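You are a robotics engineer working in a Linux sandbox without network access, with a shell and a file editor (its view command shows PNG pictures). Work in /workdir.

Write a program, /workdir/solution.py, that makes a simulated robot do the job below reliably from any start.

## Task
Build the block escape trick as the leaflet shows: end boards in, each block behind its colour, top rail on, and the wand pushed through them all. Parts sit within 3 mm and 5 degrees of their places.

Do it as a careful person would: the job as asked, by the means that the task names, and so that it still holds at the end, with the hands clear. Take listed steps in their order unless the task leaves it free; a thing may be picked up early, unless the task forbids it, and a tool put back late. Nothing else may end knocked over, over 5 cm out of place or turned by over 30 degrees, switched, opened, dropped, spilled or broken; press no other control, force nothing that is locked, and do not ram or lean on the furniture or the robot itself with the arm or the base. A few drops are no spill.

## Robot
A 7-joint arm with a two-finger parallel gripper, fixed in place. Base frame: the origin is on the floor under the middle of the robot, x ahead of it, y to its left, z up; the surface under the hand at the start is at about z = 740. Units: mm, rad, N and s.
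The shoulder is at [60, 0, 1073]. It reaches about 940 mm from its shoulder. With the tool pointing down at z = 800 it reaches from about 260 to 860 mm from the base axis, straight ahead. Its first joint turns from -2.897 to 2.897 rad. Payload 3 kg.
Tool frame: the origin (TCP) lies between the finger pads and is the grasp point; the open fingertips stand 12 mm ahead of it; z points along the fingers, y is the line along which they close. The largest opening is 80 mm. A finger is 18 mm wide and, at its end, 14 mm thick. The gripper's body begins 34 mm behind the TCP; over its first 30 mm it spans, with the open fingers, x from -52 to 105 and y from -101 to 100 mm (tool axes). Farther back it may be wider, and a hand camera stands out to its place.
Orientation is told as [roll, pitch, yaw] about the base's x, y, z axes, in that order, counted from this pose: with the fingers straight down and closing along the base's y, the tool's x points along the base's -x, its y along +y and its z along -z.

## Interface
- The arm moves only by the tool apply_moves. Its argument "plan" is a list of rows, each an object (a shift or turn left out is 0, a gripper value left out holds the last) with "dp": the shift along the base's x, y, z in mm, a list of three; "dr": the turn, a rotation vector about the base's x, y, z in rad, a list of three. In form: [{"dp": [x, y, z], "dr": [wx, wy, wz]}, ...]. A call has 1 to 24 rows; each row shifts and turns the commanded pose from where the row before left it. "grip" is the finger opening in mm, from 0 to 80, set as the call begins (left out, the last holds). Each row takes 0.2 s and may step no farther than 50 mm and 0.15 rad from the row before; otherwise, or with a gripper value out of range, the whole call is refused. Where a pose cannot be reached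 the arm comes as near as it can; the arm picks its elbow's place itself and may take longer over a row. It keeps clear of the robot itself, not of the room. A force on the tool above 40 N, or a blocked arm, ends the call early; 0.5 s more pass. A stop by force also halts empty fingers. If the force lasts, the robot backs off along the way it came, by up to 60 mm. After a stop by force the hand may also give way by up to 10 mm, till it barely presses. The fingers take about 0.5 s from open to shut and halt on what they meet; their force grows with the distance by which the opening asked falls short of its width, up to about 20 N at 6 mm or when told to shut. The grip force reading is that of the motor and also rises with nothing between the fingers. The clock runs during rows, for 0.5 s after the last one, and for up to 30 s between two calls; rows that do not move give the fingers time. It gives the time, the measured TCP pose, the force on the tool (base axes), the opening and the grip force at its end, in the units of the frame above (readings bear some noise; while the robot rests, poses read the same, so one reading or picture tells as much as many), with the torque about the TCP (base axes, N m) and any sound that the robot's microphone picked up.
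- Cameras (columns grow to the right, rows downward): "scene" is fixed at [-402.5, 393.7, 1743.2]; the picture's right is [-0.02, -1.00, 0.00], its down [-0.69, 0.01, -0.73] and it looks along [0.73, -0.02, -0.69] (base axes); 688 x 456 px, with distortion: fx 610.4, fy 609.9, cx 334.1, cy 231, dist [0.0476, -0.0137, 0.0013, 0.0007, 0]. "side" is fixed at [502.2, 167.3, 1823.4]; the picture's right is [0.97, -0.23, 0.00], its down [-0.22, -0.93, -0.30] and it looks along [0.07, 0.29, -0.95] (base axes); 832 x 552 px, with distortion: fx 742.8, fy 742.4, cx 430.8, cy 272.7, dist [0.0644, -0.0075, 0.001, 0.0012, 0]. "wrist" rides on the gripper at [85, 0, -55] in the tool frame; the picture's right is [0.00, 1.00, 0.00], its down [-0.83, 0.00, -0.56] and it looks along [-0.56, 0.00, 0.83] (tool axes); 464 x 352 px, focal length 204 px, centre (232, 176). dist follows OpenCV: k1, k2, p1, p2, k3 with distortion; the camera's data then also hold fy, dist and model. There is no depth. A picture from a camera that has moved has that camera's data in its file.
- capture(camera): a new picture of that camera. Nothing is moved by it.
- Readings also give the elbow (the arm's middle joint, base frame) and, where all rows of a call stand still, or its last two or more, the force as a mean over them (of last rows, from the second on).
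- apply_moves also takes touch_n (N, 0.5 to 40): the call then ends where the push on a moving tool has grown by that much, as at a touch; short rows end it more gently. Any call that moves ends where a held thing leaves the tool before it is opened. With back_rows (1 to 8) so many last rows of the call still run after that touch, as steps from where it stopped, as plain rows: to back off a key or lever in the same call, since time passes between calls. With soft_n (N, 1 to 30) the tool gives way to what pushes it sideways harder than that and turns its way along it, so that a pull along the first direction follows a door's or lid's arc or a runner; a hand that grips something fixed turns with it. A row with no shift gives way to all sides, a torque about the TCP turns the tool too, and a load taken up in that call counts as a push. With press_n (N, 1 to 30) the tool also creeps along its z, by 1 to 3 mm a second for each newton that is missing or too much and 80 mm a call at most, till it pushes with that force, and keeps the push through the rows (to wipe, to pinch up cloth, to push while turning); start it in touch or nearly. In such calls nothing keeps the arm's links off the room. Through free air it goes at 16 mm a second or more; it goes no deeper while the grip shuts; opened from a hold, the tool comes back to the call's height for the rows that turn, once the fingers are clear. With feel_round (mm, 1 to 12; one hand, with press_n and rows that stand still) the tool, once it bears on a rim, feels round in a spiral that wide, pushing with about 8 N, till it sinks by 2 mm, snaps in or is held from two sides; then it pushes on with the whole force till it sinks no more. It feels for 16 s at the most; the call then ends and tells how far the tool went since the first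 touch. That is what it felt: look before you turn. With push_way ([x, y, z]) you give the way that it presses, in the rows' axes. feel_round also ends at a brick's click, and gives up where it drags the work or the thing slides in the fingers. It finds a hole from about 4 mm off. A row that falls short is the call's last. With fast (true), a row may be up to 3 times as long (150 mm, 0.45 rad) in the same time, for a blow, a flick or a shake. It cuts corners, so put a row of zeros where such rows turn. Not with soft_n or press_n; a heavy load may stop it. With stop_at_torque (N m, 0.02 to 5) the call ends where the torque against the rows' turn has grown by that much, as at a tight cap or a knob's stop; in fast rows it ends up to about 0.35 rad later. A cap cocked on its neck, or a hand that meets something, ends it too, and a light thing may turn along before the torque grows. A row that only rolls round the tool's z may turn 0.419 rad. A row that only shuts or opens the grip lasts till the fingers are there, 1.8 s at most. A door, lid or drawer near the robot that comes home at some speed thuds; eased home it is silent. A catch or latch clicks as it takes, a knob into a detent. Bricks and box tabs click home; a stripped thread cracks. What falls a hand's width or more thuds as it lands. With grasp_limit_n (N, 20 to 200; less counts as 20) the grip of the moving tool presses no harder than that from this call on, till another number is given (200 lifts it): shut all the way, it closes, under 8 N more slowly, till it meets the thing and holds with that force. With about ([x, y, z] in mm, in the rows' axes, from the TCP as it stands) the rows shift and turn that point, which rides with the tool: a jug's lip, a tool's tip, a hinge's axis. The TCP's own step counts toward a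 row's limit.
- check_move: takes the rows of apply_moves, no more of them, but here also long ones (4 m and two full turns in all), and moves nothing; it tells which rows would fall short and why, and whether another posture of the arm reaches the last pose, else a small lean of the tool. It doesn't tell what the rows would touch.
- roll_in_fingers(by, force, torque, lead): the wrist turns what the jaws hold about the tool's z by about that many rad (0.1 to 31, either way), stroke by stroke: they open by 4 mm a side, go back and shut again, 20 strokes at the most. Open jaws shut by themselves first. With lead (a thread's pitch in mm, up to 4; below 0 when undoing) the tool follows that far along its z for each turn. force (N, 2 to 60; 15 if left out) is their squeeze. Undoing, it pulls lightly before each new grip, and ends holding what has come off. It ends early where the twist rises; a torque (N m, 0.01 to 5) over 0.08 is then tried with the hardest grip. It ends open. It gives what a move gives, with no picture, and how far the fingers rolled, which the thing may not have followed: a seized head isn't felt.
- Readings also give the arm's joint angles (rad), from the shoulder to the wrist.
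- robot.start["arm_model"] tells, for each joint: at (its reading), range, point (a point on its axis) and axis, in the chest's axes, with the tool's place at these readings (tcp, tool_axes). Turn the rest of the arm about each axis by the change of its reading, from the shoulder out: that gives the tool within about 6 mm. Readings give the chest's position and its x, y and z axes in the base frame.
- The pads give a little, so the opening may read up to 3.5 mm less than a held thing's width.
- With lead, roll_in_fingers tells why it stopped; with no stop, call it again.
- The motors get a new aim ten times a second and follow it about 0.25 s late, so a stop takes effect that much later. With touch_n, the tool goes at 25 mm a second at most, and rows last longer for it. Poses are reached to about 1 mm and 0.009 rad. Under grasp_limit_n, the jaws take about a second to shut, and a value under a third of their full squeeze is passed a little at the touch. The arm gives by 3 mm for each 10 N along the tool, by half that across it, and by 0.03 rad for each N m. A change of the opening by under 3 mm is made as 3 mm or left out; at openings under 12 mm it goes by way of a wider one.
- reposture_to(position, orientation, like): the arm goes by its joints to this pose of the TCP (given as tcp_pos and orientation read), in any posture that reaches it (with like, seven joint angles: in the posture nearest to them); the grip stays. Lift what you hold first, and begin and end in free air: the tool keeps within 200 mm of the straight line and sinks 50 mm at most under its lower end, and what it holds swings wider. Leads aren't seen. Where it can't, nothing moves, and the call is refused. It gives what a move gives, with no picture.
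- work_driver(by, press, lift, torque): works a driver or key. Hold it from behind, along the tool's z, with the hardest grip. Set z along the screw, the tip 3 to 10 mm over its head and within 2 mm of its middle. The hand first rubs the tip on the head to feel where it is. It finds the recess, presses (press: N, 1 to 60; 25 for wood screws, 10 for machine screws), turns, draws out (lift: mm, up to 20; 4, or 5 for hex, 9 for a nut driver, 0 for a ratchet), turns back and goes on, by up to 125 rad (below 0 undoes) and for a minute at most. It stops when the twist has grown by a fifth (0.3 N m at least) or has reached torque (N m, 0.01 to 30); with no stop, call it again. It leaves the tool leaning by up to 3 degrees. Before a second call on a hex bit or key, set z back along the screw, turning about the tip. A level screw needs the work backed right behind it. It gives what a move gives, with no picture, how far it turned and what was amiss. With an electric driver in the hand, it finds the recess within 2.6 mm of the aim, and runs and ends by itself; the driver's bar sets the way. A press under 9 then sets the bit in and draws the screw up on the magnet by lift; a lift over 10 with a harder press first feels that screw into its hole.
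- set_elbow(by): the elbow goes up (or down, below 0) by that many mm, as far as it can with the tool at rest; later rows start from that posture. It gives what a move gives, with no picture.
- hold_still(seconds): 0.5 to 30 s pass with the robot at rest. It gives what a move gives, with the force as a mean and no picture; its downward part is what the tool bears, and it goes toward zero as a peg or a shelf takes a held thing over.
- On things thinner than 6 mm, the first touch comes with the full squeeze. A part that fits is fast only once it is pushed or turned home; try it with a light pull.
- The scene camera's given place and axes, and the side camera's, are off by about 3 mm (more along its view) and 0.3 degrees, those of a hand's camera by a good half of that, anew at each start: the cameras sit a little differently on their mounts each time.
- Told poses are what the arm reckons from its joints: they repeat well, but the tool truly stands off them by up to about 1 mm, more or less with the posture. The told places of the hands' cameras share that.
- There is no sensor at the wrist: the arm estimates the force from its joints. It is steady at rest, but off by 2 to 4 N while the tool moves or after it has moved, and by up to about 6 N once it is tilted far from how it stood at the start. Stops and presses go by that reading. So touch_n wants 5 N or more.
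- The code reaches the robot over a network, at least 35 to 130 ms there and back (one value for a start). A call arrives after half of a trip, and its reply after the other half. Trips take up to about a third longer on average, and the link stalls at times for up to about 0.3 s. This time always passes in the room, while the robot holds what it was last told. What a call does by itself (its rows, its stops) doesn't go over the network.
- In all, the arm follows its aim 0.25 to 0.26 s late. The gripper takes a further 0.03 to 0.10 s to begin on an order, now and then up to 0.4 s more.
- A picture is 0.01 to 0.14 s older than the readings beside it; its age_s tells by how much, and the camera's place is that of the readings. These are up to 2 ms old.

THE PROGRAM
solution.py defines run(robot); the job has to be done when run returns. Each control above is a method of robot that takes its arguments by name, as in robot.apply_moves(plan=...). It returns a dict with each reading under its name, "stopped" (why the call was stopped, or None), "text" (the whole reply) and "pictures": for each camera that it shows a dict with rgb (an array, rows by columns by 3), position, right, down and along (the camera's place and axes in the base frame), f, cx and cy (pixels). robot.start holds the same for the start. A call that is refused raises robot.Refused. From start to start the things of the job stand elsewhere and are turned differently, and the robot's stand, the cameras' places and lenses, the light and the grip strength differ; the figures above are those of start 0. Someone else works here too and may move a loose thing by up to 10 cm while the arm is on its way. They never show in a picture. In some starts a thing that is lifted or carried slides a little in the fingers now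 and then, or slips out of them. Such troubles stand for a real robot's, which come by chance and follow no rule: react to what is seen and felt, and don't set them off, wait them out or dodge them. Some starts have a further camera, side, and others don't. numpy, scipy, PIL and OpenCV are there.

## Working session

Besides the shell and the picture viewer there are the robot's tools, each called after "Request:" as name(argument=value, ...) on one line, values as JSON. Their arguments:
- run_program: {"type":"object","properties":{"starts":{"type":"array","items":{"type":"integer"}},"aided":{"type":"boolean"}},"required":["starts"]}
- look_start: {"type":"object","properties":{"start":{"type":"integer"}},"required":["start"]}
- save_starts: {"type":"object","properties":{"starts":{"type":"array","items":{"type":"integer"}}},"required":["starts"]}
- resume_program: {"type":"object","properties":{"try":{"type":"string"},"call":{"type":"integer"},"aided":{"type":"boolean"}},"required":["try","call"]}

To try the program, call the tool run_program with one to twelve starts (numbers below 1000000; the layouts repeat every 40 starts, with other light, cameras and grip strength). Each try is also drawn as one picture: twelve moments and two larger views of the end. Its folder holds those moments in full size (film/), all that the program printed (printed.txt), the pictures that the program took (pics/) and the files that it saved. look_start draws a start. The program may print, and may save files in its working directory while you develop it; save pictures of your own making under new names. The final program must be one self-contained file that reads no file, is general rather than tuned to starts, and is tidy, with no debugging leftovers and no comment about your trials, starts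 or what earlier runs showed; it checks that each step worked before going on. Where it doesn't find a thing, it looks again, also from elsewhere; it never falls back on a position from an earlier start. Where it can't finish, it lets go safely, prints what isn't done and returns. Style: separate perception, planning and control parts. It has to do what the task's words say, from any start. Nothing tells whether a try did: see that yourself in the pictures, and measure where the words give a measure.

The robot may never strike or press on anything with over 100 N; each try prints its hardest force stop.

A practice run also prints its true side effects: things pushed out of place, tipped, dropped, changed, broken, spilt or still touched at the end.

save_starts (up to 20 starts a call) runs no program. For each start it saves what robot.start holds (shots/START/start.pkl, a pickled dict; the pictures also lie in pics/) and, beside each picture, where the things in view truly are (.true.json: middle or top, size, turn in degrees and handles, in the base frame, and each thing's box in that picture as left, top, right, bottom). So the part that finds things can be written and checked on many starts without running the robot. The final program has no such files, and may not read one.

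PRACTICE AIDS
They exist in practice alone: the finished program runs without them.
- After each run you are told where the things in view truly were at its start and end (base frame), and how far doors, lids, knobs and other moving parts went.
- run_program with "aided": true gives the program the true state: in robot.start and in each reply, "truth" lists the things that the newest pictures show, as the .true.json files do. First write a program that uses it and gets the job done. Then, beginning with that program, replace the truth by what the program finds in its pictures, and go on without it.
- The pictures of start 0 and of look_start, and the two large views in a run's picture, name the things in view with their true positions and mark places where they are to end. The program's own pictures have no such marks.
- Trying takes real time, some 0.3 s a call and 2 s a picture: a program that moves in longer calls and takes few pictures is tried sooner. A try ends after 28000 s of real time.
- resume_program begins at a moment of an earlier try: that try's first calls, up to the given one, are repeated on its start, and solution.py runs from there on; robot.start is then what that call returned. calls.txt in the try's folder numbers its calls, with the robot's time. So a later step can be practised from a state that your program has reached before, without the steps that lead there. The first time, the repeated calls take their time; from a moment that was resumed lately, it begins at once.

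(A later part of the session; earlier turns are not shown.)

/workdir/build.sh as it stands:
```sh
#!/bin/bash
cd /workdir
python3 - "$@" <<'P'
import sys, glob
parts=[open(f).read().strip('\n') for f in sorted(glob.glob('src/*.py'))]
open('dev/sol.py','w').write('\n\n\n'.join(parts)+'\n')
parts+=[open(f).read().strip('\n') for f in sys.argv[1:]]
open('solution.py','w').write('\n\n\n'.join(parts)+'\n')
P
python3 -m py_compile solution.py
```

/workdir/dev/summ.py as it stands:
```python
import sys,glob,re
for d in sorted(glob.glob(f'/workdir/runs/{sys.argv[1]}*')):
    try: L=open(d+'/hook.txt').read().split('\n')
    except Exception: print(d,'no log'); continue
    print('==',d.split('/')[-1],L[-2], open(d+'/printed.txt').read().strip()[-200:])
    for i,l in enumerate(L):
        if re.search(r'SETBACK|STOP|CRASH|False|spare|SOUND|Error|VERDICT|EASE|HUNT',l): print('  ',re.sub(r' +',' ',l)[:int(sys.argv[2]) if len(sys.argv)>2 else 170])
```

Request:
run_program(starts=[148,134,135], aided=true)

```text
start 148: the program ran to its end; ended at 527 s after 309 calls; force stops 0; side effects: none; picture: runs/024_start148/film.png
truly, at the start (base frame, mm): weighted plinth middle [554.0, 111.0, 755.0], turned 24.0 degrees; green block middle [619.0, 351.0, 762.0], turned -99.0 degrees; red block middle [551.0, 289.0, 762.0], turned -88.0 degrees; yellow block middle [623.0, 417.0, 762.0], turned -178.0 degrees; purple block middle [559.0, 421.0, 762.0], turned -94.0 degrees; orange block middle [610.0, 270.0, 762.0], turned -128.0 degrees; blue block middle [540.0, 341.0, 762.0], turned -65.0 degrees; end board middle [688.0, 387.0, 774.0], turned -94.0 degrees; end board middle [683.0, 307.0, 774.0], turned -94.0 degrees; top rail middle [742.0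, -190.0, 762.0], turned -90.0 degrees; black wand middle [692.0, -190.0, 762.0], turned -90.0 degrees; wand tray middle [720.0, -190.0, 751.0], turned -90.0 degrees
truly, at the end (base frame, mm): weighted plinth middle [557.0, 114.0, 755.0], turned 24.0 degrees; green block middle [475.0, 78.0, 781.0], turned -156.0 degrees; red block middle [507.0, 92.0, 781.0], turned -156.0 degrees; yellow block middle [540.0, 107.0, 781.0], turned -156.0 degrees; purple block middle [573.0, 121.0, 781.0], turned -156.0 degrees; orange block middle [606.0, 136.0, 781.0], turned -156.0 degrees; blue block middle [639.0, 150.0, 781.0], turned -156.0 degrees; end board middle [663.0, 161.0, 786.0], turned -156.0 degrees; end board middle [449.0, 67.0, 786.0], turned -156.0 degrees; top rail middle [557.0, 114.0, 807.0], turned 24.0 degrees; black wand middle [557.0, 114.0, 780.0], turned -156.0 degrees; block escape leaflet middle [895.0, 130.0, 873.0], turned -90.0 degrees; block tray middle [620.0, 351.0, 746.0], turned -93.0 degrees; wand tray middle [720.0, -190.0, 751.0], turned -90.0 degrees

start 134: the program ran to its end; ended at 114 s after 66 calls; force stops 0; side effects: none; picture: runs/024_start134/film.png
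truly, at the start (base frame, mm): weighted plinth middle [564.0, -81.0, 755.0], turned 5.0 degrees; green block middle [628.0, 173.0, 762.0], turned -99.0 degrees; red block middle [560.0, 111.0, 762.0], turned -88.0 degrees; yellow block middle [632.0, 239.0, 762.0], turned -178.0 degrees; purple block middle [568.0, 243.0, 762.0], turned -94.0 degrees; orange block middle [624.0, 107.0, 762.0], turned -4.0 degrees; blue block middle [564.0, 177.0, 762.0], turned -4.0 degrees; end board middle [697.0, 209.0, 774.0], turned -94.0 degrees; end board middle [692.0, 129.0, 774.0], turned -94.0 degrees; top rail middle [742.0, -390.0, 762.0], turned -90.0 degrees; black wand middle [692.0, -390.0, 762.0], turned -90.0 degrees; block tray middle [630.0, 173.0, 746.0], turned -94.0 degrees; wand tray middle [720.0, -390.0, 751.0], turned -90.0 degrees
truly, at the end (base frame, mm): weighted plinth middle [564.0, -81.0, 755.0], turned 5.0 degrees; green block middle [628.0, 173.0, 762.0], turned -99.0 degrees; red block middle [560.0, 111.0, 762.0], turned -88.0 degrees; yellow block middle [631.0, 239.0, 762.0], turned -177.0 degrees; purple block middle [568.0, 243.0, 762.0], turned -94.0 degrees; orange block middle [624.0, 107.0, 762.0], turned -4.0 degrees; blue block middle [564.0, 177.0, 762.0], turned -4.0 degrees; end board middle [681.0, -70.0, 786.0], turned -174.0 degrees; end board middle [446.0, -91.0, 786.0], turned -175.0 degrees; top rail middle [742.0, -390.0, 762.0], turned -90.0 degrees; black wand middle [692.0, -390.0, 762.0], turned -90.0 degrees; block tray middle [630.0, 173.0, 746.0], turned -94.0 degrees; red t-shirt middle [644.0, 426.0, 790.0], its own corners (two of the hem, then the upper outer ends) [[601.0, 328.0, 746.0], [619.0, 360.0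, 745.0], [684.0, 330.0, 774.0], [669.0, 330.0, 748.0]], the middle of its top edge [666.0, 484.0, 823.0], 12% lying open; washing basket middle [650.0, 430.0, 782.0], turned 180.0 degrees; block escape leaflet middle [897.0, -96.0, 873.0], turned -90.0 degrees
Not finished: a test. Not in place: yellow block, red block, green block, blue block, orange block, purple block, top rail, wand.

start 135: the program ran to its end; ended at 73 s after 34 calls; force stops 0; side effects: none; picture: runs/024_start135/film.png
truly, at the start (base frame, mm): weighted plinth middle [477.0, 423.0, 755.0], turned 157.0 degrees; green block middle [327.0, 691.0, 762.0], turned -44.0 degrees; red block middle [339.0, 600.0, 762.0], turned -33.0 degrees; yellow block middle [276.0, 733.0, 762.0], turned -123.0 degrees; purple block middle [236.0, 683.0, 762.0], turned -39.0 degrees; orange block middle [364.0, 652.0, 762.0], turned 106.0 degrees; blue block middle [287.0, 641.0, 762.0], turned 51.0 degrees; end board middle [338.0, 769.0, 774.0], turned -39.0 degrees; end board middle [401.0, 719.0, 774.0], turned -39.0 degrees; top rail middle [799.0, 390.0, 762.0], turned -47.0 degrees; black wand middle [763.0, 355.0, 762.0], turned -47.0 degrees; block tray middle [329.0, 693.0, 746.0], turned -39.0 degrees; wand tray middle [783.0, 375.0, 751.0], turned -47.0 degrees
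truly, at the end (base frame, mm): weighted plinth middle [477.0, 423.0, 755.0], turned 157.0 degrees; green block middle [327.0, 691.0, 762.0], turned -44.0 degrees; red block middle [339.0, 600.0, 762.0], turned -33.0 degrees; yellow block middle [276.0, 733.0, 762.0], turned -123.0 degrees; purple block middle [236.0, 683.0, 762.0], turned -39.0 degrees; orange block middle [364.0, 652.0, 762.0], turned 106.0 degrees; blue block middle [287.0, 641.0, 762.0], turned 51.0 degrees; end board middle [338.0, 769.0, 774.0], turned -39.0 degrees; end board middle [400.0, 719.0, 774.0], turned -39.0 degrees; top rail middle [799.0, 390.0, 762.0], turned -47.0 degrees; black wand middle [763.0, 355.0, 762.0], turned -47.0 degrees; block tray middle [329.0, 693.0, 746.0], turned -39.0 degrees; block escape leaflet middle [682.0, 725.0, 873.0], turned -45.0 degrees; red t-shirt middle [154.0, 898.0, 790.0], its own corners (two of the hem, then the upper outer ends) [[193.0, 798.0, 746.0], [184.0, 834.0, 745.0], [251.0, 858.0, 774.0], [240.0, 848.0, 748.0]], the middle of its top edge [128.0, 955.0, 823.0], 12% lying open; washing basket middle [156.0, 905.0, 782.0], turned -135.0 degrees
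Not finished: a test. Not in place: yellow block, red block, green block, blue block, orange block, purple block, end board, end board, top rail, wand.
```

```bash
cd /workdir && ls runs/024_start148 runs/024_start148/film | head -40; python3 dev/summ.py 024 140 | grep -v "SOUND\|SETBACK in move"; ./build.sh dev/hook.py
```

```text
runs/024_start148:
calls.txt
film
film.png
hook.txt
log.pkl
pics
printed.txt
solution.py

runs/024_start148/film:
00_0s.png
01_35s.png
02_69s.png
03_92s.png
04_118s.png
05_151s.png
06_181s.png
07_227s.png
08_283s.png
09_372s.png
10_460s.png
11_527s.png
== 024_start134 [114s c65 p17] cpu 17 Not finished: a test. Not in place: yellow block, red block, green block, blue block, orange block, purple block, top rail, wand.
   [114s c65 p17] STOP None ['out of reach, approached as far as the arm can: row 1'] [631.3, 237.8, 837.6] [0.5, 0.4, 0.2] 40.8 [0.668, 0.564,
   [114s c65 p17] VERDICT n 10 worst 359.4 top rail yaw 87 wand [ 100.6 -319. -18. ]
== 024_start135 [72s c33 p11] cpu 16 Not finished: a test. Not in place: yellow block, red block, green block, blue block, orange block, purple block, end board, end board, top rail, wand.
   [72s c33 p11] VERDICT n 10 worst 385.0 yellow block yaw 80 wand [-289.8 -49.2 -18. ]
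== 024_start148 [526s c308 p72] cpu 53 
   [331s c203 p49] SETBACK in insert : the wand did not go in felt [52. 0.5 -8.2] [ 0.1 0. -0.2] [0.0, -0.6, 0.7] gap 11.0
   [334s c205 p49] STOP None ['out of reach, approached as far as the arm can: row 1'] [403.2, -11.7, 835.3] [-0.5, 0.8, 1.7] 11.0 [-1.168, -0.
   [356s c212 p51] INSERT r428 tw2 p-2 ro0 spare end [-0.2 0.6 -2.4] [ 0.1 0.4 -0. ] None [2.5, 0.5, 2.1]
   [393s c232 p55] SETBACK in insert : the wand did not go in felt [51.9 -0.4 -9.4] [ 0.1 -0.2 -0.2] [0.3, -1.1, 0.8] gap 10.6
   [397s c234 p55] STOP None ['out of reach, approached as far as the arm can: row 1'] [384.0, -27.1, 834.1] [-0.2, 0.4, 2.1] 10.6 [-2.135, 0.1
   [414s c246 p58] SETBACK in insert : the wand did not go in felt [51.7 0.4 -4.6] [0.4 0. 0.2] [-0.5, -0.5, 2.0] gap 10.6
   [418s c248 p58] STOP None ['out of reach, approached as far as the arm can: row 1'] [384.6, -26.6, 834.2] [-0.5, -1.0, 2.1] 10.6 [-1.459, -0
   [427s c256 p61] HUNT plinth
   [434s c260 p63] SETBACK in insert : the wand did not go in felt [ 0.6 -0.3 -0. ] [ 0.1 -0.2 0.3] [0.7, 0.5, 1.1] gap 10.6
   [437s c261 p63] STOP None ['out of reach, approached as far as the arm can: row 1'] [770.2, 81.2, 956.9] [1.7, 1.3, 1.8] 10.6 [-2.847, -0.65
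   [526s c308 p72] VERDICT n 10 worst 1.6 end board yaw 0 wand [0. 0. 0.]
```

Request:
run_program(starts=[160,161,162,163,164,165,166,167,168,169], aided=true)

```text
start 160: the program ran to its end; ended at 397 s after 140 calls; force stops 0; side effects: none; picture: runs/025_start160/film.png
truly, at the start (base frame, mm): weighted plinth middle [506.0, 374.0, 755.0], turned -124.0 degrees; green block middle [420.0, 612.0, 762.0], turned -54.0 degrees; red block middle [415.0, 520.0, 762.0], turned -43.0 degrees; yellow block middle [377.0, 662.0, 762.0], turned -133.0 degrees; purple block middle [328.0, 619.0, 762.0], turned -49.0 degrees; orange block middle [463.0, 562.0, 762.0], turned 41.0 degrees; blue block middle [372.0, 570.0, 762.0], turned 41.0 degrees; end board middle [444.0, 686.0, 774.0], turned -49.0 degrees; end board middle [497.0, 626.0, 774.0], turned -49.0 degrees; top rail middle [871.0, 320.0, 762.0], turned -45.0 degrees; black wand middle [836.0, 284.0, 762.0], turned -45.0 degrees; block tray middle [421.0, 613.0, 746.0], turned -49.0 degrees; red t-shirt middle [225.0, 828.0, 790.0], its own corners (two of the hem, then the upper outer ends) [[264.0, 728.0, 746.0], [254.0, 763.0, 745.0], [321.0, 787.0, 774.0], [311.0, 777.0, 748.0]], the middle of its top edge [199.0, 884.0, 823.0], 12% lying open
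truly, at the end (base frame, mm): weighted plinth middle [507.0, 374.0, 755.0], turned -124.0 degrees; green block middle [420.0, 612.0, 762.0], turned -54.0 degrees; red block middle [415.0, 520.0, 762.0], turned -43.0 degrees; yellow block middle [376.0, 662.0, 762.0], turned -133.0 degrees; purple block middle [328.0, 619.0, 762.0], turned -49.0 degrees; orange block middle [439.0, 565.0, 762.0], turned 42.0 degrees; blue block middle [372.0, 570.0, 762.0], turned 41.0 degrees; end board middle [572.0, 472.0, 786.0], turned -124.0 degrees; end board middle [497.0, 626.0, 774.0], turned -49.0 degrees; top rail middle [871.0, 320.0, 762.0], turned -45.0 degrees; black wand middle [836.0, 284.0, 762.0], turned -45.0 degrees; block tray middle [421.0, 613.0, 746.0], turned -49.0 degrees; block escape leaflet middle [775.0, 633.0, 873.0], turned -45.0 degrees; red t-shirt middle [225.0, 828.0, 790.0], its own corners (two of the hem, then the upper outer ends) [[264.0, 728.0, 746.0], [254.0, 763.0, 745.0], [321.0, 787.0, 774.0], [311.0, 777.0, 748.0]], the middle of its top edge [199.0, 884.0, 823.0], 12% lying open; washing basket middle [226.0, 834.0, 782.0], turned -135.0 degrees
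Not finished: there is no way to take hold of the end board. Not in place: yellow block, red block, green block, blue block, orange block, purple block, end board, top rail, wand.

start 161: the program ran to its end; ended at 402 s after 217 calls; force stops 0; side effects: none; picture: runs/025_start161/film.png
truly, at the start (base frame, mm): weighted plinth middle [539.0, -74.0, 755.0], turned 69.0 degrees; green block middle [608.0, 323.0, 762.0], turned -103.0 degrees; red block middle [535.0, 267.0, 762.0], turned -92.0 degrees; yellow block middle [618.0, 388.0, 762.0], turned 178.0 degrees; purple block middle [554.0, 397.0, 762.0], turned -98.0 degrees; orange block middle [599.0, 258.0, 762.0], turned -8.0 degrees; blue block middle [558.0, 317.0, 762.0], turned -91.0 degrees; end board middle [680.0, 353.0, 774.0], turned -98.0 degrees; end board middle [669.0, 274.0, 774.0], turned -98.0 degrees; top rail middle [742.0, -240.0, 762.0], turned -90.0 degrees; black wand middle [692.0, -240.0, 762.0], turned -90.0 degrees; block tray middle [610.0, 323.0, 746.0], turned -98.0 degrees
truly, at the end (base frame, mm): weighted plinth middle [540.0, -74.0, 755.0], turned 69.0 degrees; green block middle [507.0, -158.0, 781.0], turned -112.0 degrees; red block middle [520.0, -124.0, 781.0], turned -111.0 degrees; yellow block middle [533.0, -91.0, 781.0], turned 68.0 degrees; purple block middle [546.0, -57.0, 781.0], turned -112.0 degrees; orange block middle [560.0, -24.0, 781.0], turned -111.0 degrees; blue block middle [573.0, 9.0, 781.0], turned -111.0 degrees; end board middle [583.0, 35.0, 786.0], turned -111.0 degrees; end board middle [496.0, -183.0, 786.0], turned -111.0 degrees; top rail middle [540.0, -74.0, 807.0], turned -111.0 degrees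; black wand middle [539.0, -74.0, 780.0], turned 68.0 degrees; block tray middle [610.0, 323.0, 746.0], turned -98.0 degrees; block escape leaflet middle [898.0, 113.0, 873.0], turned -89.0 degrees; wand tray middle [720.0, -240.0, 751.0], turned -90.0 degrees

start 162: the program ran to its end; ended at 383 s after 222 calls; force stops 0; side effects: none; picture: runs/025_start162/film.png
truly, at the start (base frame, mm): weighted plinth middle [518.0, -148.0, 755.0], turned -100.0 degrees; green block middle [638.0, 208.0, 762.0], turned -32.0 degrees; red block middle [547.0, 155.0, 762.0], turned -92.0 degrees; yellow block middle [628.0, 277.0, 762.0], turned 178.0 degrees; purple block middle [565.0, 286.0, 762.0], turned -98.0 degrees; orange block middle [611.0, 146.0, 762.0], turned -8.0 degrees; blue block middle [546.0, 231.0, 762.0], turned 84.0 degrees; end board middle [691.0, 242.0, 774.0], turned -98.0 degrees; end board middle [681.0, 163.0, 774.0], turned -98.0 degrees; top rail middle [740.0, -315.0, 762.0], turned -92.0 degrees; black wand middle [690.0, -313.0, 762.0], turned -92.0 degrees; block tray middle [621.0, 211.0, 746.0], turned -98.0 degrees
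truly, at the end (base frame, mm): weighted plinth middle [518.0, -147.0, 755.0], turned -100.0 degrees; green block middle [534.0, -58.0, 781.0], turned -100.0 degrees; red block middle [527.0, -94.0, 781.0], turned -100.0 degrees; yellow block middle [521.0, -130.0, 781.0], turned 79.0 degrees; purple block middle [514.0, -165.0, 781.0], turned -101.0 degrees; orange block middle [508.0, -201.0, 781.0], turned -100.0 degrees; blue block middle [501.0, -236.0, 781.0], turned 79.0 degrees; end board middle [539.0, -32.0, 786.0], turned -101.0 degrees; end board middle [496.0, -263.0, 786.0], turned -101.0 degrees; top rail middle [517.0, -147.0, 807.0], turned -101.0 degrees; black wand middle [517.0, -147.0, 780.0], turned -100.0 degrees; block tray middle [621.0, 211.0, 746.0], turned -98.0 degrees; block escape leaflet middle [895.0, -20.0, 873.0], turned -90.0 degrees; wand tray middle [718.0, -314.0, 751.0], turned -92.0 degrees

start 163: the program ran to its end; ended at 393 s after 213 calls; force stops 0; side effects: none; picture: runs/025_start163/film.png
truly, at the start (base frame, mm): weighted plinth middle [523.0, 428.0, 755.0], turned 28.0 degrees; green block middle [344.0, 622.0, 762.0], turned -55.0 degrees; red block middle [336.0, 530.0, 762.0], turned -44.0 degrees; yellow block middle [301.0, 673.0, 762.0], turned -134.0 degrees; purple block middle [252.0, 632.0, 762.0], turned -50.0 degrees; orange block middle [386.0, 571.0, 762.0], turned 40.0 degrees; blue block middle [294.0, 581.0, 762.0], turned 40.0 degrees; end board middle [370.0, 695.0, 774.0], turned -50.0 degrees; end board middle [421.0, 634.0, 774.0], turned -50.0 degrees; top rail middle [800.0, 320.0, 762.0], turned -45.0 degrees; black wand middle [765.0, 284.0, 762.0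], turned -45.0 degrees; block tray middle [345.0, 623.0, 746.0], turned -50.0 degrees
truly, at the end (base frame, mm): weighted plinth middle [523.0, 428.0, 755.0], turned 28.0 degrees; green block middle [444.0, 385.0, 781.0], turned -152.0 degrees; red block middle [476.0, 402.0, 781.0], turned -152.0 degrees; yellow block middle [507.0, 419.0, 781.0], turned -152.0 degrees; purple block middle [538.0, 436.0, 781.0], turned -151.0 degrees; orange block middle [570.0, 454.0, 781.0], turned 29.0 degrees; blue block middle [602.0, 471.0, 781.0], turned 28.0 degrees; end board middle [420.0, 372.0, 786.0], turned -152.0 degrees; end board middle [626.0, 484.0, 786.0], turned 29.0 degrees; top rail middle [522.0, 428.0, 807.0], turned 29.0 degrees; black wand middle [523.0, 428.0, 780.0], turned 28.0 degrees; block escape leaflet middle [689.0, 649.0, 873.0], turned -47.0 degrees; wand tray middle [785.0, 304.0, 751.0], turned -45.0 degrees; block tray middle [345.0, 623.0, 746.0], turned -50.0 degrees

start 164: the program ran to its end; ended at 375 s after 204 calls; force stops 0; side effects: none; picture: runs/025_start164/film.png
truly, at the start (base frame, mm): weighted plinth middle [384.0, 420.0, 755.0], turned 17.0 degrees; green block middle [274.0, 664.0, 762.0], turned -54.0 degrees; red block middle [269.0, 572.0, 762.0], turned -43.0 degrees; yellow block middle [231.0, 714.0, 762.0], turned -133.0 degrees; purple block middle [182.0, 672.0, 762.0], turned -49.0 degrees; orange block middle [318.0, 615.0, 762.0], turned 41.0 degrees; blue block middle [226.0, 622.0, 762.0], turned 41.0 degrees; end board middle [298.0, 738.0, 774.0], turned -49.0 degrees; end board middle [351.0, 678.0, 774.0], turned -49.0 degrees; top rail middle [758.0, 353.0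, 762.0], turned -46.0 degrees; black wand middle [722.0, 318.0, 762.0], turned -46.0 degrees
truly, at the end (base frame, mm): weighted plinth middle [384.0, 420.0, 755.0], turned 17.0 degrees; green block middle [298.0, 394.0, 781.0], turned 17.0 degrees; red block middle [332.0, 405.0, 781.0], turned 17.0 degrees; yellow block middle [367.0, 415.0, 781.0], turned -163.0 degrees; purple block middle [401.0, 426.0, 781.0], turned -163.0 degrees; orange block middle [435.0, 436.0, 781.0], turned 17.0 degrees; blue block middle [470.0, 446.0, 781.0], turned 17.0 degrees; end board middle [272.0, 386.0, 786.0], turned 17.0 degrees; end board middle [497.0, 454.0, 786.0], turned -164.0 degrees; top rail middle [383.0, 419.0, 807.0], turned 17.0 degrees; black wand middle [384.0, 420.0, 780.0], turned 17.0 degrees; block escape leaflet middle [647.0, 689.0, 873.0], turned -45.0 degrees; wand tray middle [742.0, 337.0, 751.0], turned -46.0 degrees; block tray middle [276.0, 665.0, 746.0], turned -49.0 degrees

start 165: the program ran to its end; ended at 362 s after 199 calls; force stops 0; side effects: none; picture: runs/025_start165/film.png
truly, at the start (base frame, mm): weighted plinth middle [539.0, 54.0, 755.0], turned 91.0 degrees; green block middle [630.0, 366.0, 762.0], turned 142.0 degrees; red block middle [571.0, 312.0, 762.0], turned -87.0 degrees; yellow block middle [641.0, 441.0, 762.0], turned -177.0 degrees; purple block middle [577.0, 444.0, 762.0], turned -93.0 degrees; orange block middle [635.0, 310.0, 762.0], turned -3.0 degrees; blue block middle [574.0, 378.0, 762.0], turned -3.0 degrees; end board middle [707.0, 413.0, 774.0], turned -93.0 degrees; end board middle [703.0, 333.0, 774.0], turned -93.0 degrees; top rail middle [745.0, -167.0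, 762.0], turned -89.0 degrees; black wand middle [695.0, -168.0, 762.0], turned -89.0 degrees; wand tray middle [723.0, -168.0, 751.0], turned -89.0 degrees; block escape leaflet middle [895.0, 130.0, 873.0], turned -90.0 degrees
truly, at the end (base frame, mm): weighted plinth middle [539.0, 54.0, 755.0], turned 91.0 degrees; green block middle [540.0, -36.0, 781.0], turned 90.0 degrees; red block middle [540.0, 1.0, 781.0], turned -89.0 degrees; yellow block middle [539.0, 37.0, 781.0], turned 91.0 degrees; purple block middle [539.0, 73.0, 781.0], turned -89.0 degrees; orange block middle [538.0, 108.0, 781.0], turned -89.0 degrees; blue block middle [537.0, 144.0, 781.0], turned -89.0 degrees; end board middle [537.0, 171.0, 786.0], turned -89.0 degrees; end board middle [540.0, -63.0, 786.0], turned -89.0 degrees; top rail middle [539.0, 53.0, 807.0], turned -89.0 degrees; black wand middle [538.0, 55.0, 780.0], turned -89.0 degrees; block tray middle [640.0, 375.0, 746.0], turned -93.0 degrees; block escape leaflet middle [895.0, 130.0, 873.0], turned -90.0 degrees; wand tray middle [722.0, -168.0, 751.0], turned -89.0 degrees; red t-shirt middle [644.0, 626.0, 790.0], its own corners (two of the hem, then the upper outer ends) [[601.0, 528.0, 746.0], [619.0, 560.0, 745.0], [684.0, 530.0, 774.0], [669.0, 530.0, 748.0]], the middle of its top edge [666.0, 684.0, 823.0], 12% lying open; washing basket middle [650.0, 630.0, 782.0], turned 180.0 degrees

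start 166: the program ran to its end; ended at 465 s after 251 calls; force stops 0; side effects: none; picture: runs/025_start166/film.png
truly, at the start (base frame, mm): weighted plinth middle [482.0, 355.0, 755.0], turned 153.0 degrees; green block middle [261.0, 710.0, 762.0], turned -41.0 degrees; red block middle [278.0, 619.0, 762.0], turned -30.0 degrees; yellow block middle [208.0, 748.0, 762.0], turned -120.0 degrees; purple block middle [171.0, 696.0, 762.0], turned -36.0 degrees; orange block middle [301.0, 668.0, 762.0], turned -28.0 degrees; blue block middle [224.0, 658.0, 762.0], turned 54.0 degrees; end board middle [268.0, 788.0, 774.0], turned -36.0 degrees; end board middle [333.0, 741.0, 774.0], turned -36.0 degrees; top rail middle [713.0, 406.0, 762.0], turned -44.0 degrees; black wand middle [678.0, 370.0, 762.0], turned -44.0 degrees
truly, at the end (base frame, mm): weighted plinth middle [482.0, 355.0, 755.0], turned 153.0 degrees; green block middle [562.0, 313.0, 781.0], turned 153.0 degrees; red block middle [530.0, 330.0, 781.0], turned -27.0 degrees; yellow block middle [498.0, 346.0, 781.0], turned 153.0 degrees; purple block middle [466.0, 363.0, 781.0], turned -27.0 degrees; orange block middle [434.0, 380.0, 781.0], turned -28.0 degrees; blue block middle [403.0, 396.0, 781.0], turned -27.0 degrees; end board middle [377.0, 409.0, 786.0], turned -27.0 degrees; end board middle [586.0, 302.0, 786.0], turned -27.0 degrees; top rail middle [483.0, 355.0, 807.0], turned -27.0 degrees; black wand middle [482.0, 355.0, 780.0], turned 153.0 degrees; block tray middle [263.0, 712.0, 746.0], turned -36.0 degrees; wand tray middle [698.0, 390.0, 751.0], turned -44.0 degrees; block escape leaflet middle [611.0, 725.0, 873.0], turned -45.0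 degrees

start 167: the program ran to its end; ended at 388 s after 207 calls; force stops 0; side effects: none; picture: runs/025_start167/film.png
truly, at the start (base frame, mm): weighted plinth middle [564.0, -174.0, 755.0], turned 82.0 degrees; green block middle [648.0, 218.0, 762.0], turned -95.0 degrees; red block middle [584.0, 152.0, 762.0], turned -84.0 degrees; yellow block middle [648.0, 284.0, 762.0], turned -174.0 degrees; purple block middle [584.0, 284.0, 762.0], turned -90.0 degrees; orange block middle [648.0, 152.0, 762.0], turned 0.0 degrees; blue block middle [566.0, 226.0, 762.0], turned 176.0 degrees; end board middle [715.0, 257.0, 774.0], turned -90.0 degrees; end board middle [715.0, 177.0, 774.0], turned -90.0 degrees; top rail middle [742.0, -340.0, 762.0], turned -90.0 degrees; black wand middle [692.0, -340.0, 762.0], turned -90.0 degrees; red t-shirt middle [644.0, 476.0, 790.0], its own corners (two of the hem, then the upper outer ends) [[601.0, 378.0, 746.0], [619.0, 410.0, 745.0], [684.0, 380.0, 774.0], [669.0, 380.0, 748.0]], the middle of its top edge [666.0, 534.0, 823.0], 12% lying open; washing basket middle [650.0, 480.0, 782.0], turned 180.0 degrees; block tray middle [650.0, 218.0, 746.0], turned -90.0 degrees
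truly, at the end (base frame, mm): weighted plinth middle [564.0, -174.0, 755.0], turned 82.0 degrees; green block middle [551.0, -262.0, 781.0], turned -99.0 degrees; red block middle [556.0, -227.0, 781.0], turned -98.0 degrees; yellow block middle [561.0, -191.0, 781.0], turned 82.0 degrees; purple block middle [567.0, -156.0, 781.0], turned -98.0 degrees; orange block middle [572.0, -120.0, 781.0], turned -98.0 degrees; blue block middle [577.0, -84.0, 781.0], turned 82.0 degrees; end board middle [581.0, -57.0, 786.0], turned -99.0 degrees; end board middle [547.0, -290.0, 786.0], turned -98.0 degrees; top rail middle [564.0, -173.0, 807.0], turned -98.0 degrees; black wand middle [564.0, -172.0, 780.0], turned 82.0 degrees; block tray middle [650.0, 218.0, 746.0], turned -90.0 degrees; block escape leaflet middle [896.0, 26.0, 873.0], turned -89.0 degrees; wand tray middle [720.0, -340.0, 751.0], turned -90.0 degrees

start 168: the program ran to its end; ended at 357 s after 202 calls; force stops 0; side effects: none; picture: runs/025_start168/film.png
truly, at the start (base frame, mm): weighted plinth middle [603.0, -118.0, 755.0], turned -164.0 degrees; green block middle [604.0, 166.0, 762.0], turned -99.0 degrees; red block middle [536.0, 105.0, 762.0], turned -88.0 degrees; yellow block middle [609.0, 232.0, 762.0], turned -178.0 degrees; purple block middle [545.0, 236.0, 762.0], turned -94.0 degrees; orange block middle [599.0, 100.0, 762.0], turned -4.0 degrees; blue block middle [555.0, 190.0, 762.0], turned 178.0 degrees; end board middle [674.0, 201.0, 774.0], turned -94.0 degrees; end board middle [668.0, 121.0, 774.0], turned -94.0 degrees; top rail middle [742.0, -390.0, 762.0], turned -90.0 degrees; black wand middle [692.0, -390.0, 762.0],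 turned -90.0 degrees; block tray middle [606.0, 166.0, 746.0], turned -94.0 degrees; block escape leaflet middle [895.0, -70.0, 873.0], turned -90.0 degrees
truly, at the end (base frame, mm): weighted plinth middle [603.0, -118.0, 755.0], turned -164.0 degrees; green block middle [690.0, -94.0, 781.0], turned -164.0 degrees; red block middle [655.0, -104.0, 781.0], turned -164.0 degrees; yellow block middle [621.0, -113.0, 781.0], turned -165.0 degrees; purple block middle [585.0, -123.0, 781.0], turned -164.0 degrees; orange block middle [551.0, -133.0, 781.0], turned 16.0 degrees; blue block middle [517.0, -143.0, 781.0], turned -165.0 degrees; end board middle [490.0, -150.0, 786.0], turned -165.0 degrees; end board middle [716.0, -87.0, 786.0], turned -164.0 degrees; top rail middle [604.0, -118.0, 807.0], turned 16.0 degrees; black wand middle [604.0, -118.0, 780.0], turned 16.0 degrees; block escape leaflet middle [895.0, -70.0, 873.0], turned -90.0 degrees; block tray middle [606.0, 166.0, 746.0], turned -94.0 degrees; wand tray middle [721.0, -390.0, 751.0], turned -90.0 degrees

start 169: the program ran to its end; ended at 395 s after 222 calls; force stops 0; side effects: none; picture: runs/025_start169/film.png
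truly, at the start (base frame, mm): weighted plinth middle [444.0, 411.0, 755.0], turned -47.0 degrees; green block middle [219.0, 727.0, 762.0], turned -45.0 degrees; red block middle [228.0, 635.0, 762.0], turned -34.0 degrees; yellow block middle [169.0, 769.0, 762.0], turned -124.0 degrees; purple block middle [127.0, 720.0, 762.0], turned -40.0 degrees; orange block middle [266.0, 666.0, 762.0], turned 44.0 degrees; blue block middle [178.0, 678.0, 762.0], turned 50.0 degrees; end board middle [232.0, 804.0, 774.0], turned -40.0 degrees; end board middle [293.0, 752.0, 774.0], turned -40.0 degrees; top rail middle [699.0, 427.0, 762.0], turned -44.0 degrees; black wand middle [664.0, 391.0, 762.0], turned -44.0 degrees; block tray middle [220.0, 728.0, 746.0], turned -40.0 degrees; block escape leaflet middle [589.0, 751.0, 873.0], turned -45.0 degrees
truly, at the end (base frame, mm): weighted plinth middle [444.0, 411.0, 755.0], turned -47.0 degrees; green block middle [382.0, 476.0, 781.0], turned -46.0 degrees; red block middle [407.0, 450.0, 781.0], turned -47.0 degrees; yellow block middle [431.0, 424.0, 781.0], turned 134.0 degrees; purple block middle [456.0, 398.0, 781.0], turned -46.0 degrees; orange block middle [481.0, 372.0, 781.0], turned -47.0 degrees; blue block middle [506.0, 345.0, 781.0], turned -46.0 degrees; end board middle [363.0, 497.0, 786.0], turned -46.0 degrees; end board middle [525.0, 326.0, 786.0], turned -47.0 degrees; top rail middle [443.0, 412.0, 807.0], turned -46.0 degrees; black wand middle [443.0, 412.0, 780.0], turned -46.0 degrees; block tray middle [220.0, 728.0, 746.0], turned -40.0 degrees; block escape leaflet middle [589.0, 751.0, 873.0], turned -45.0 degrees; wand tray middle [684.0, 411.0, 751.0], turned -44.0 degrees
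```

```bash
cd /workdir; python3 dev/summ.py 025 130 | grep -v "SOUND\|SETBACK in move" | grep -v "^ .*c[0-9]* p[0-9]*\] *$" | awk '/== 025_start160/{f=1} /== 025_start161/{f=0} !f' ; echo; sed 's/  */ /g' runs/025_start160/hook.txt | cut -c1-170 | head -70
```

```text
== 025_start161 [401s c216 p49] cpu 52 
   [189s c94 p24] INSERT r541 tw127 p1 ro-0 spare end [0.2 0.6 0.2] [-0.3 0.1 -0.2] touch [-1.3, 0.2, 1.5]
   [401s c216 p49] VERDICT n 10 worst 2.0 end board yaw 1 wand [-0.4 0.9 0. ]
== 025_start162 [382s c221 p51] cpu 55 
   [196s c108 p26] STOP stopped in row 4: the held thing left the tool; the commanded pose is now the measured one [] [526.5, 178.9, 
   [199s c111 p26] HUNT blue block
   [382s c221 p51] VERDICT n 10 worst 1.6 end board yaw 1 wand [ 0.2 -1. 0. ]
== 025_start163 [392s c212 p52] cpu 64 
   [54s c22 p10] locate end board False 
   [54s c22 p10] HUNT end board
   [392s c212 p52] VERDICT n 10 worst 1.1 end board yaw 1 wand [0. 0. 0.]
== 025_start164 [374s c203 p48] cpu 51 
   [374s c203 p48] VERDICT n 10 worst 1.4 top rail yaw 1 wand [0. 0. 0.]
== 025_start165 [360s c198 p47] cpu 51 
   [360s c198 p47] VERDICT n 10 worst 1.4 black wand yaw 1 wand [1. 1. 0.]
== 025_start166 [464s c250 p60] cpu 70 
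   [45s c18 p8] locate top rail False 
   [55s c22 p10] HUNT top rail
   [206s c100 p27] STOP stopped in row 7: the held thing left the tool; the commanded pose is now the measured one [] [374.3, 625.8, 
   [209s c103 p27] HUNT green block
   [316s c173 p42] track purple block False [-0. 0. 0.] [ 0. -0. -0.] q-5/-0.07 err [-1.2 1.1 -0.1] -0.2 SEAT [0. 0. 0.] [ 0. 0. -0.]
   [464s c250 p60] VERDICT n 10 worst 1.2 blue block yaw 1 wand [0. 0. 0.]
== 025_start167 [387s c206 p47] cpu 50 
   [387s c206 p47] VERDICT n 10 worst 2.0 black wand yaw 1 wand [2. 0.3 0. ]
== 025_start168 [356s c201 p47] cpu 48 
   [223s c127 p30] EASE {} [-0.5 0. -3.7] 
   [356s c201 p47] VERDICT n 10 worst 1.4 end board yaw 1 wand [-1. 0.3 0. ]
== 025_start169 [394s c221 p51] cpu 52 
   [187s c96 p24] INSERT r535 tw164 p-0 ro0 spare end [ 0.6 -0.3 -0.1] [ 0.2 0.1 -0.1] touch [0.5, -0.8, 0.2]
   [394s c221 p51] VERDICT n 10 worst 1.4 top rail yaw 1 wand [-1.4 -0. 0. ]

[14s c9 p4] locate plinth True [506.6 373.1 756.1] q464/0.56 err [ 0.6 -0.9 1.1] 0.1
[14s c9 p4] locate block tray True [422.2 612.3 740.8] q191/0.56 
[14s c9 p4] locate wand tray True [856.1 302.3 741.2] q96/0.44 
[14s c9 p4] locate basket True [227.8 834. 740.2] q50/0.62 
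[14s c9 p4] locate leaflet True [437.4 41. 741.4] q42/0.46 
[47s c18 p8] calibrate True [-0.9 1.9 1.5] [ 0.1 0.1 -0.2] err [0.6 0. 0. ] 0.3
[47s c18 p8] locate top rail True [874.5 323.6 762.5] q93/0.39 err [3.5 3.6 0.5] 1.1
[47s c18 p8] locate wand True [835.9 284.7 761.9] q121/0.43 err [-0.1 0.7 -0.1] 0.1
[56s c22 p10] locate yellow block True [376.7 661.6 762.1] q155/0.56 err [-0.3 -0.4 0.1] 0.4
[56s c22 p10] locate red block True [415.4 520.3 762. ] q133/0.58 err [ 0.4 0.3 -0. ] 0.5
[56s c22 p10] locate green block True [420.2 612.1 762.1] q142/0.56 err [0.2 0.1 0.1] -0.4
[56s c22 p10] locate blue block True [372.1 570. 761.8] q92/0.43 err [ 0.1 0. -0.2] -0.1
[56s c22 p10] locate orange block True [463.5 562.6 762.1] q160/0.57 err [0.5 0.6 0.1] -0.1
[56s c22 p10] locate purple block True [328.6 619.5 761.9] q104/0.46 err [ 0.6 0.5 -0.1] 0.2
[56s c22 p10] locate end board True [443.9 686.2 774.5] q62/0.29 err [-0.1 0.2 0.5] 0.1
[56s c22 p10] locate end board True [496.6 626. 774.8] q57/0.23 err [-0.4 -0. 0.8] 0.1
[75s c24 p11] track end board True [-0.1 0. 0. ] [-0.1 -0. 0.1] q28/0.34 err [-0. 0. 0.5] 0.2 
[80s c27 p11] SEIZE end board w12 gap26 at [0. 0. 9.] r786 tw-20 p-0 ro-0 read 11.7 off [-0. 0. -0.3] [0. 0.2 0. ]
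[86s c31 p12] held end board True [-0.6 -0.1 0.4] [ 0.3 -0.6 0.1] q22/0.43 err [-0.1 0. 0.3] -0.4
[86s c31 p12] plinth True [0. 0.3 0.3] [-0. 0. 0.] q0.60 err [ 0.8 -0.2 0.3] 0.3
[91s c34 p12] INSERT r697 tw-76 p-0 ro-1 mouth [-0.4 -0.1 -0.2] [-0.1 -0. 0.2] -> [-0.4 -0.1 -0.2] [-0.1 -0. 0.2] n0 end [0. 0.2 0.3] [-0.2 0. -0.2] None [-2.4, -1.5, 5.6
[94s c37 p13] plinth True [-0.1 -0.2 -0.1] [0. 0. 0.] q0.56 err [-0.3 0. 0.2] 0.4
[94s c37 p13] track end board True [ 0.2 1.1 -0.4] [-0. -0. -0.1] q39/0.56 err [ 0.6 -0.9 -0.1] 0.3 SEAT [ 0.2 1.1 -0.4] [-0. -0. -0.1]
[102s c41 p13] touch [ -0.4 0.5 -18.3] [ 0. 0.1 -0.1] [-1.6, -1.1, 0.2]
[105s c42 p13] EASE {} [-33.9 2. -0.2] 
[106s c43 p13] REBASE [ 1.2 -1. 3. ] [ 0. 0.1 -0. ]
[106s c43 p13] HUNT orange block
[111s c47 p15] plinth True [-0.5 -0. -0. ] [ 0. 0. -0.] q0.49 err [-0. 0.4 0.2] 0.3
[111s c47 p15] locate orange block True [439.7 565.1 762.2] q145/0.58 err [0.7 0.1 0.2] 0.2
[116s c49 p16] track orange block True [ 0.5 -0. 0.2] [-0.3 -0.5 0.1] q75/0.59 err [ 0.3 -0.3 0.4] 0.3 
[116s c49 p16] SETBACK in carry_on : there is no way to take hold of the end board 
[116s c49 p16] HUNT end board
[122s c53 p18] plinth True [ 0.6 0.3 -0.5] [-0. 0. -0.1] q0.47 err [-0.1 -0.3 -0.3] 0.2
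[122s c53 p18] locate end board True [496.6 625.5 774.1] q75/0.38 err [-0.4 -0.5 0.1] -0.7
[135s c55 p19] track end board True [ 0.1 -0. 0.1] [-0.1 0. 0.9] q42/0.39 err [-0.4 -0.4 0.2] 0.3 
[135s c55 p19] SETBACK in carry_on : there is no way to take hold of the end board 
[135s c55 p19] HUNT end board
[141s c59 p21] plinth True [-0.3 -0.3 0.3] [-0. 0. -0.] q0.47 err [-0.2 0.1 -0. ] 0.2
[141s c59 p21] locate end board True [496.6 625.3 774.3] q73/0.37 err [-0.4 -0.7 0.3] -0.3
[155s c61 p22] track end board True [ 0.2 -0. 0.1] [-0.1 -0. 0.5] q42/0.38 err [-0.6 -0.5 0.4] 0.2 
[155s c61 p22] SETBACK in carry_on : there is no way to take hold of the end board 
[155s c61 p22] HUNT end board
[161s c65 p24] plinth True [ 0. -0. -0.2] [-0. -0. 0.] q0.47 err [-0.2 0.1 -0.2] 0.2
[161s c65 p24] locate end board True [496.8 625.6 774. ] q77/0.39 err [-0.2 -0.4 0. ] -0.9
[174s c67 p25] track end board True [0.1 0.1 0.1] [-0. -0. 1.] q41/0.38 err [-0.4 -0.3 0.1] 0.1 
[174s c67 p25] SETBACK in carry_on : there is no way to take hold of the end board 
[174s c67 p25] HUNT end board
[180s c71 p27] plinth True [ 0.1 0. -0. ] [ 0. 0. -0.] q0.47 err [-0.3 -0. -0.3] 0.2
[180s c71 p27] locate end board True [496.7 625.3 774.1] q74/0.37 err [-0.3 -0.7 0.1] 0.4
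[194s c73 p28] track end board True [ 0.2 -0.1 -0.1] [-0. 0. 0.5] q40/0.37 err [-0.4 -0.5 -0. ] 0.9 
[194s c73 p28] SETBACK in carry_on : there is no way to take hold of the end board 
[194s c73 p28] HUNT end board
[200s c77 p30] plinth True [-0.4 -0.3 0.4] [-0. 0. -0.] q0.48 err [-0.3 0.4 0.1] 0.2
[200s c77 p30] locate end board True [496.6 625.6 774.5] q72/0.36 err [-0.4 -0.4 0.5] -0.0
[214s c79 p31] track end board True [ 0.1 0. -0. ] [-0. 0. 0.5] q40/0.38 err [-0.5 -0.4 0.4] 0.5 
[214s c79 p31] SETBACK in carry_on : there is no way to take hold of the end board 
[214s c79 p31] HUNT end board
[220s c83 p33] plinth True [ 0.3 -0.1 -0.1] [-0. -0. 0.] q0.48 err [-0.5 0.2 0. ] 0.2
[220s c83 p33] locate end board True [496.6 625.4 774.2] q71/0.36 err [-0.4 -0.6 0.2] 0.1
[233s c85 p34] track end board True [ 0.3 -0.2 0.2] [-0.1 -0.1 0.5] q38/0.36 err [-0.4 -0.3 0.4] 0.6 
[233s c85 p34] SETBACK in carry_on : there is no way to take hold of the end board 
[233s c85 p34] HUNT end board
[239s c89 p36] plinth True [-0.1 -0. 0. ] [-0. 0. -0.] q0.48 err [-0.5 0.4 0.1] 0.1
[239s c89 p36] locate end board True [496.6 625.5 774.1] q67/0.34 err [-0.4 -0.5 0.1] -0.8
[253s c91 p37] track end board True [0.2 0.1 0.1] [-0. -0. 1.3] q39/0.37 err [-0.5 -0.4 0.3] 0.4 
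[253s c91 p37] SETBACK in carry_on : there is no way to take hold of the end board 
[253s c91 p37] HUNT end board
[259s c95 p39] plinth True [ 0.1 0.3 -0.3] [ 0. -0. -0.] q0.49 err [-0.2 0.1 -0.2] 0.1
[259s c95 p39] locate end board True [496.6 625.6 774.2] q69/0.35 err [-0.4 -0.4 0.2] -0.1
[272s c97 p40] track end board True [-0. 0. -0.1] [-0. -0. 0.3] q40/0.38 err [-0.4 -0.4 0.1] 0.2 
```

```bash
cd /workdir/dev && cat pics.py | head -30; python3 pics.py 025_start160 1 2 1o 2o 3o 4o; ls v/m.png; grep -h "locate leaflet" ../runs/0[12]*/hook.txt | sed 's/  */ /g' | awk '{print $(NF>9?0:0)}' | grep -o "q[0-9-]*/[0-9.]*" | sort -t/ -k2 -n | tr '\n' ' '; grep -c "locate leaflet False" ../runs/0[12]*/hook.txt | grep -v ":0"
```

```text
from vis import *
L=runlog(sys.argv[1]); k=float(sys.argv[2]); cols=int(sys.argv[3]); ims=[]
for n in sys.argv[4:]:
    o=n.endswith('o'); n=int(n.rstrip('o')); e=L[n]; v=lview(e); im=image(v,1.0,k)
    if o:
        sc=lscene(e)
        for t in sc.furniture+sc.parts:
            if t.pose is not None and carry(inverse(v.pose),t.pose[:3,3])[2]>20: overlay(v,t.shape,t.pose,im,k,blockers=sc.blockers(t))
    cv2.putText(im,str(n),(4,18),0,0.6,(255,255,255),2); ims.append(im)
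sheet(ims,cols)
q25/0.45 q42/0.46 q31/0.49 q44/0.56 q50/0.57 q45/0.59 q53/0.60 q63/0.60 q46/0.61 q44/0.62 q54/0.62 q56/0.63 q62/0.63 q63/0.63 q37/0.64 q38/0.64 q45/0.64 q46/0.64 q46/0.64 q50/0.64 q51/0.64 q51/0.64 q52/0.64 q54/0.64 q55/0.64 q55/0.64 q55/0.64 q55/0.64 q57/0.64 q59/0.64 q64/0.64 q50/0.65 q50/0.65 q51/0.65 q53/0.65 q53/0.65 q55/0.65 q57/0.65 q58/0.65 q65/0.65 q66/0.65 q66/0.65 q66/0.65 q67/0.65 q68/0.65 q69/0.65 q113/0.66 q38/0.66 q39/0.66 q43/0.66 q46/0.66 q49/0.66 q50/0.66 q52/0.66 q52/0.66 q54/0.66 q55/0.66 q55/0.66 q67/0.66 q72/0.66 q73/0.66 q73/0.66 q38/0.67 q44/0.67 q48/0.67 q48/0.67 q53/0.67 q65/0.67 q65/0.67 q66/0.67 q67/0.67 q70/0.67 q47/0.68 q47/0.68 q65/0.68 ../runs/015_start106/hook.txt:3
../runs/015_start81/hook.txt:1
../runs/015_start91/hook.txt:3ls: cannot access 'v/m.png': No such file or directory
```

```bash
cd /workdir/dev && sed -n 1,40p vis.py; ls ../v | head -3; grep -h "locate leaflet\|locate basket" ../runs/0[12]*/hook.txt | grep "q25/0.45\|q31/0.49\|q44/0.56"; grep -l "q25/0.45\|leaflet.*q31/0.49\|leaflet.*q44/0.56" ../runs/0[12]*/hook.txt
```

```text
import sys; sys.path.insert(0,'/workdir/dev')
import json, pickle, glob, re
from sol import *
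def old(d,n,gap=80,mount=np.eye(4)):
    j=json.load(open(f'{d}/pics/{n:03d}_wrist.json')); j['rgb']=cv2.imread(f'{d}/pics/{n:03d}_wrist.png')[:,:,::-1].copy()
    cam=frame(j['right'],j['down'],j['along'],j['position']); tool=cam@inverse(CAMERA_MOUNT)
    return View(j,tool,gap,mount)
def tpose(t): return upright(*t['centre'],t['yaw']*DEG)
def image(v,gain=1.3,k=4):
    im=np.clip(v.light**(1/2.2)*255*gain,0,255).astype(np.uint8)[:,:,::-1]
    return cv2.resize(im,None,fx=k,fy=k,interpolation=cv2.INTER_CUBIC)
def overlay(v,shape,pose,im=None,k=4,gain=1.3,col=(0,255,255),blockers=Boxes()):
    if im is None: im=image(v,gain,k)
    c=Contour(shape,pose,v,blockers,2)
    for p in c.pixels: cv2.circle(im,tuple(np.round(((p+0.5)*k-0.5)*16).astype(int).tolist()),16,col,-1,cv2.LINE_AA,4)
    return im,c
def crop(v,shape,pose,size=400,gain=1.3,blockers=Boxes(),text=''):
    px=v.project(shape.solids.at(pose).corners()); px=np.clip(px,0,v.size); lo,hi=px.min(0),px.max(0)
    m=(lo+hi)/2; h=max((hi-lo).max()/2*1.25,12); k=size/(2*h)
    M=np.array([[k,0,size/2-k*m[0]],[0,k,size/2-k*m[1]]])
    im=cv2.warpAffine(np.clip(v.light**(1/2.2)*255*gain,0,255).astype(np.uint8)[:,:,::-1].copy(),M,(size,size),flags=cv2.INTER_CUBIC)
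    c=Contour(shape,pose,v,blockers,2)
    for p in c.pixels: cv2.circle(im,tuple(np.round((M@[*p,1])*16).astype(int).tolist()),20,(0,255,255),-1,cv2.LINE_AA,4)
    cv2.putText(im,text,(3,14),0,0.5,(255,255,255),1)
    return im
def sheet(ims,cols,out='/workdir/v/m.png'):
    ims=list(ims)
    while len(ims)%cols: ims.append(ims[0]*0)
    cv2.imwrite(out,np.vstack([np.hstack(ims[r:r+cols]) for r in range(0,len(ims),cols)]))
np.set_printoptions(precision=2,suppress=True,linewidth=170)
def dataset(which=None):
    for f in sorted(glob.glob('/workdir/runs/008_*/log.pkl')):
        s=int(re.search(r'start(\d+)',f).group(1))
        if which and s not in which: continue
        d=pickle.load(open(f,'rb')); T={}
        for l in d['log']:
            for k,t in enumerate(l['truth']):
                n=t['name']
                if 'yaw' not in t: continue
                if n=='end board': n+=str(k%2)
a.png
m.png
m1.png
[13s c9 p4] locate leaflet True [538.5 740.8 741.5] q31/0.49 
[13s c9 p4] locate leaflet True [714.9 570.2 741.5] q25/0.45 
[14s c9 p4] locate leaflet True [590.7 607.5 741.4] q44/0.56 
../runs/012_start11/hook.txt
../runs/015_start80/hook.txt
../runs/015_start89/hook.txt
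../runs/018_start93/hook.txt
```

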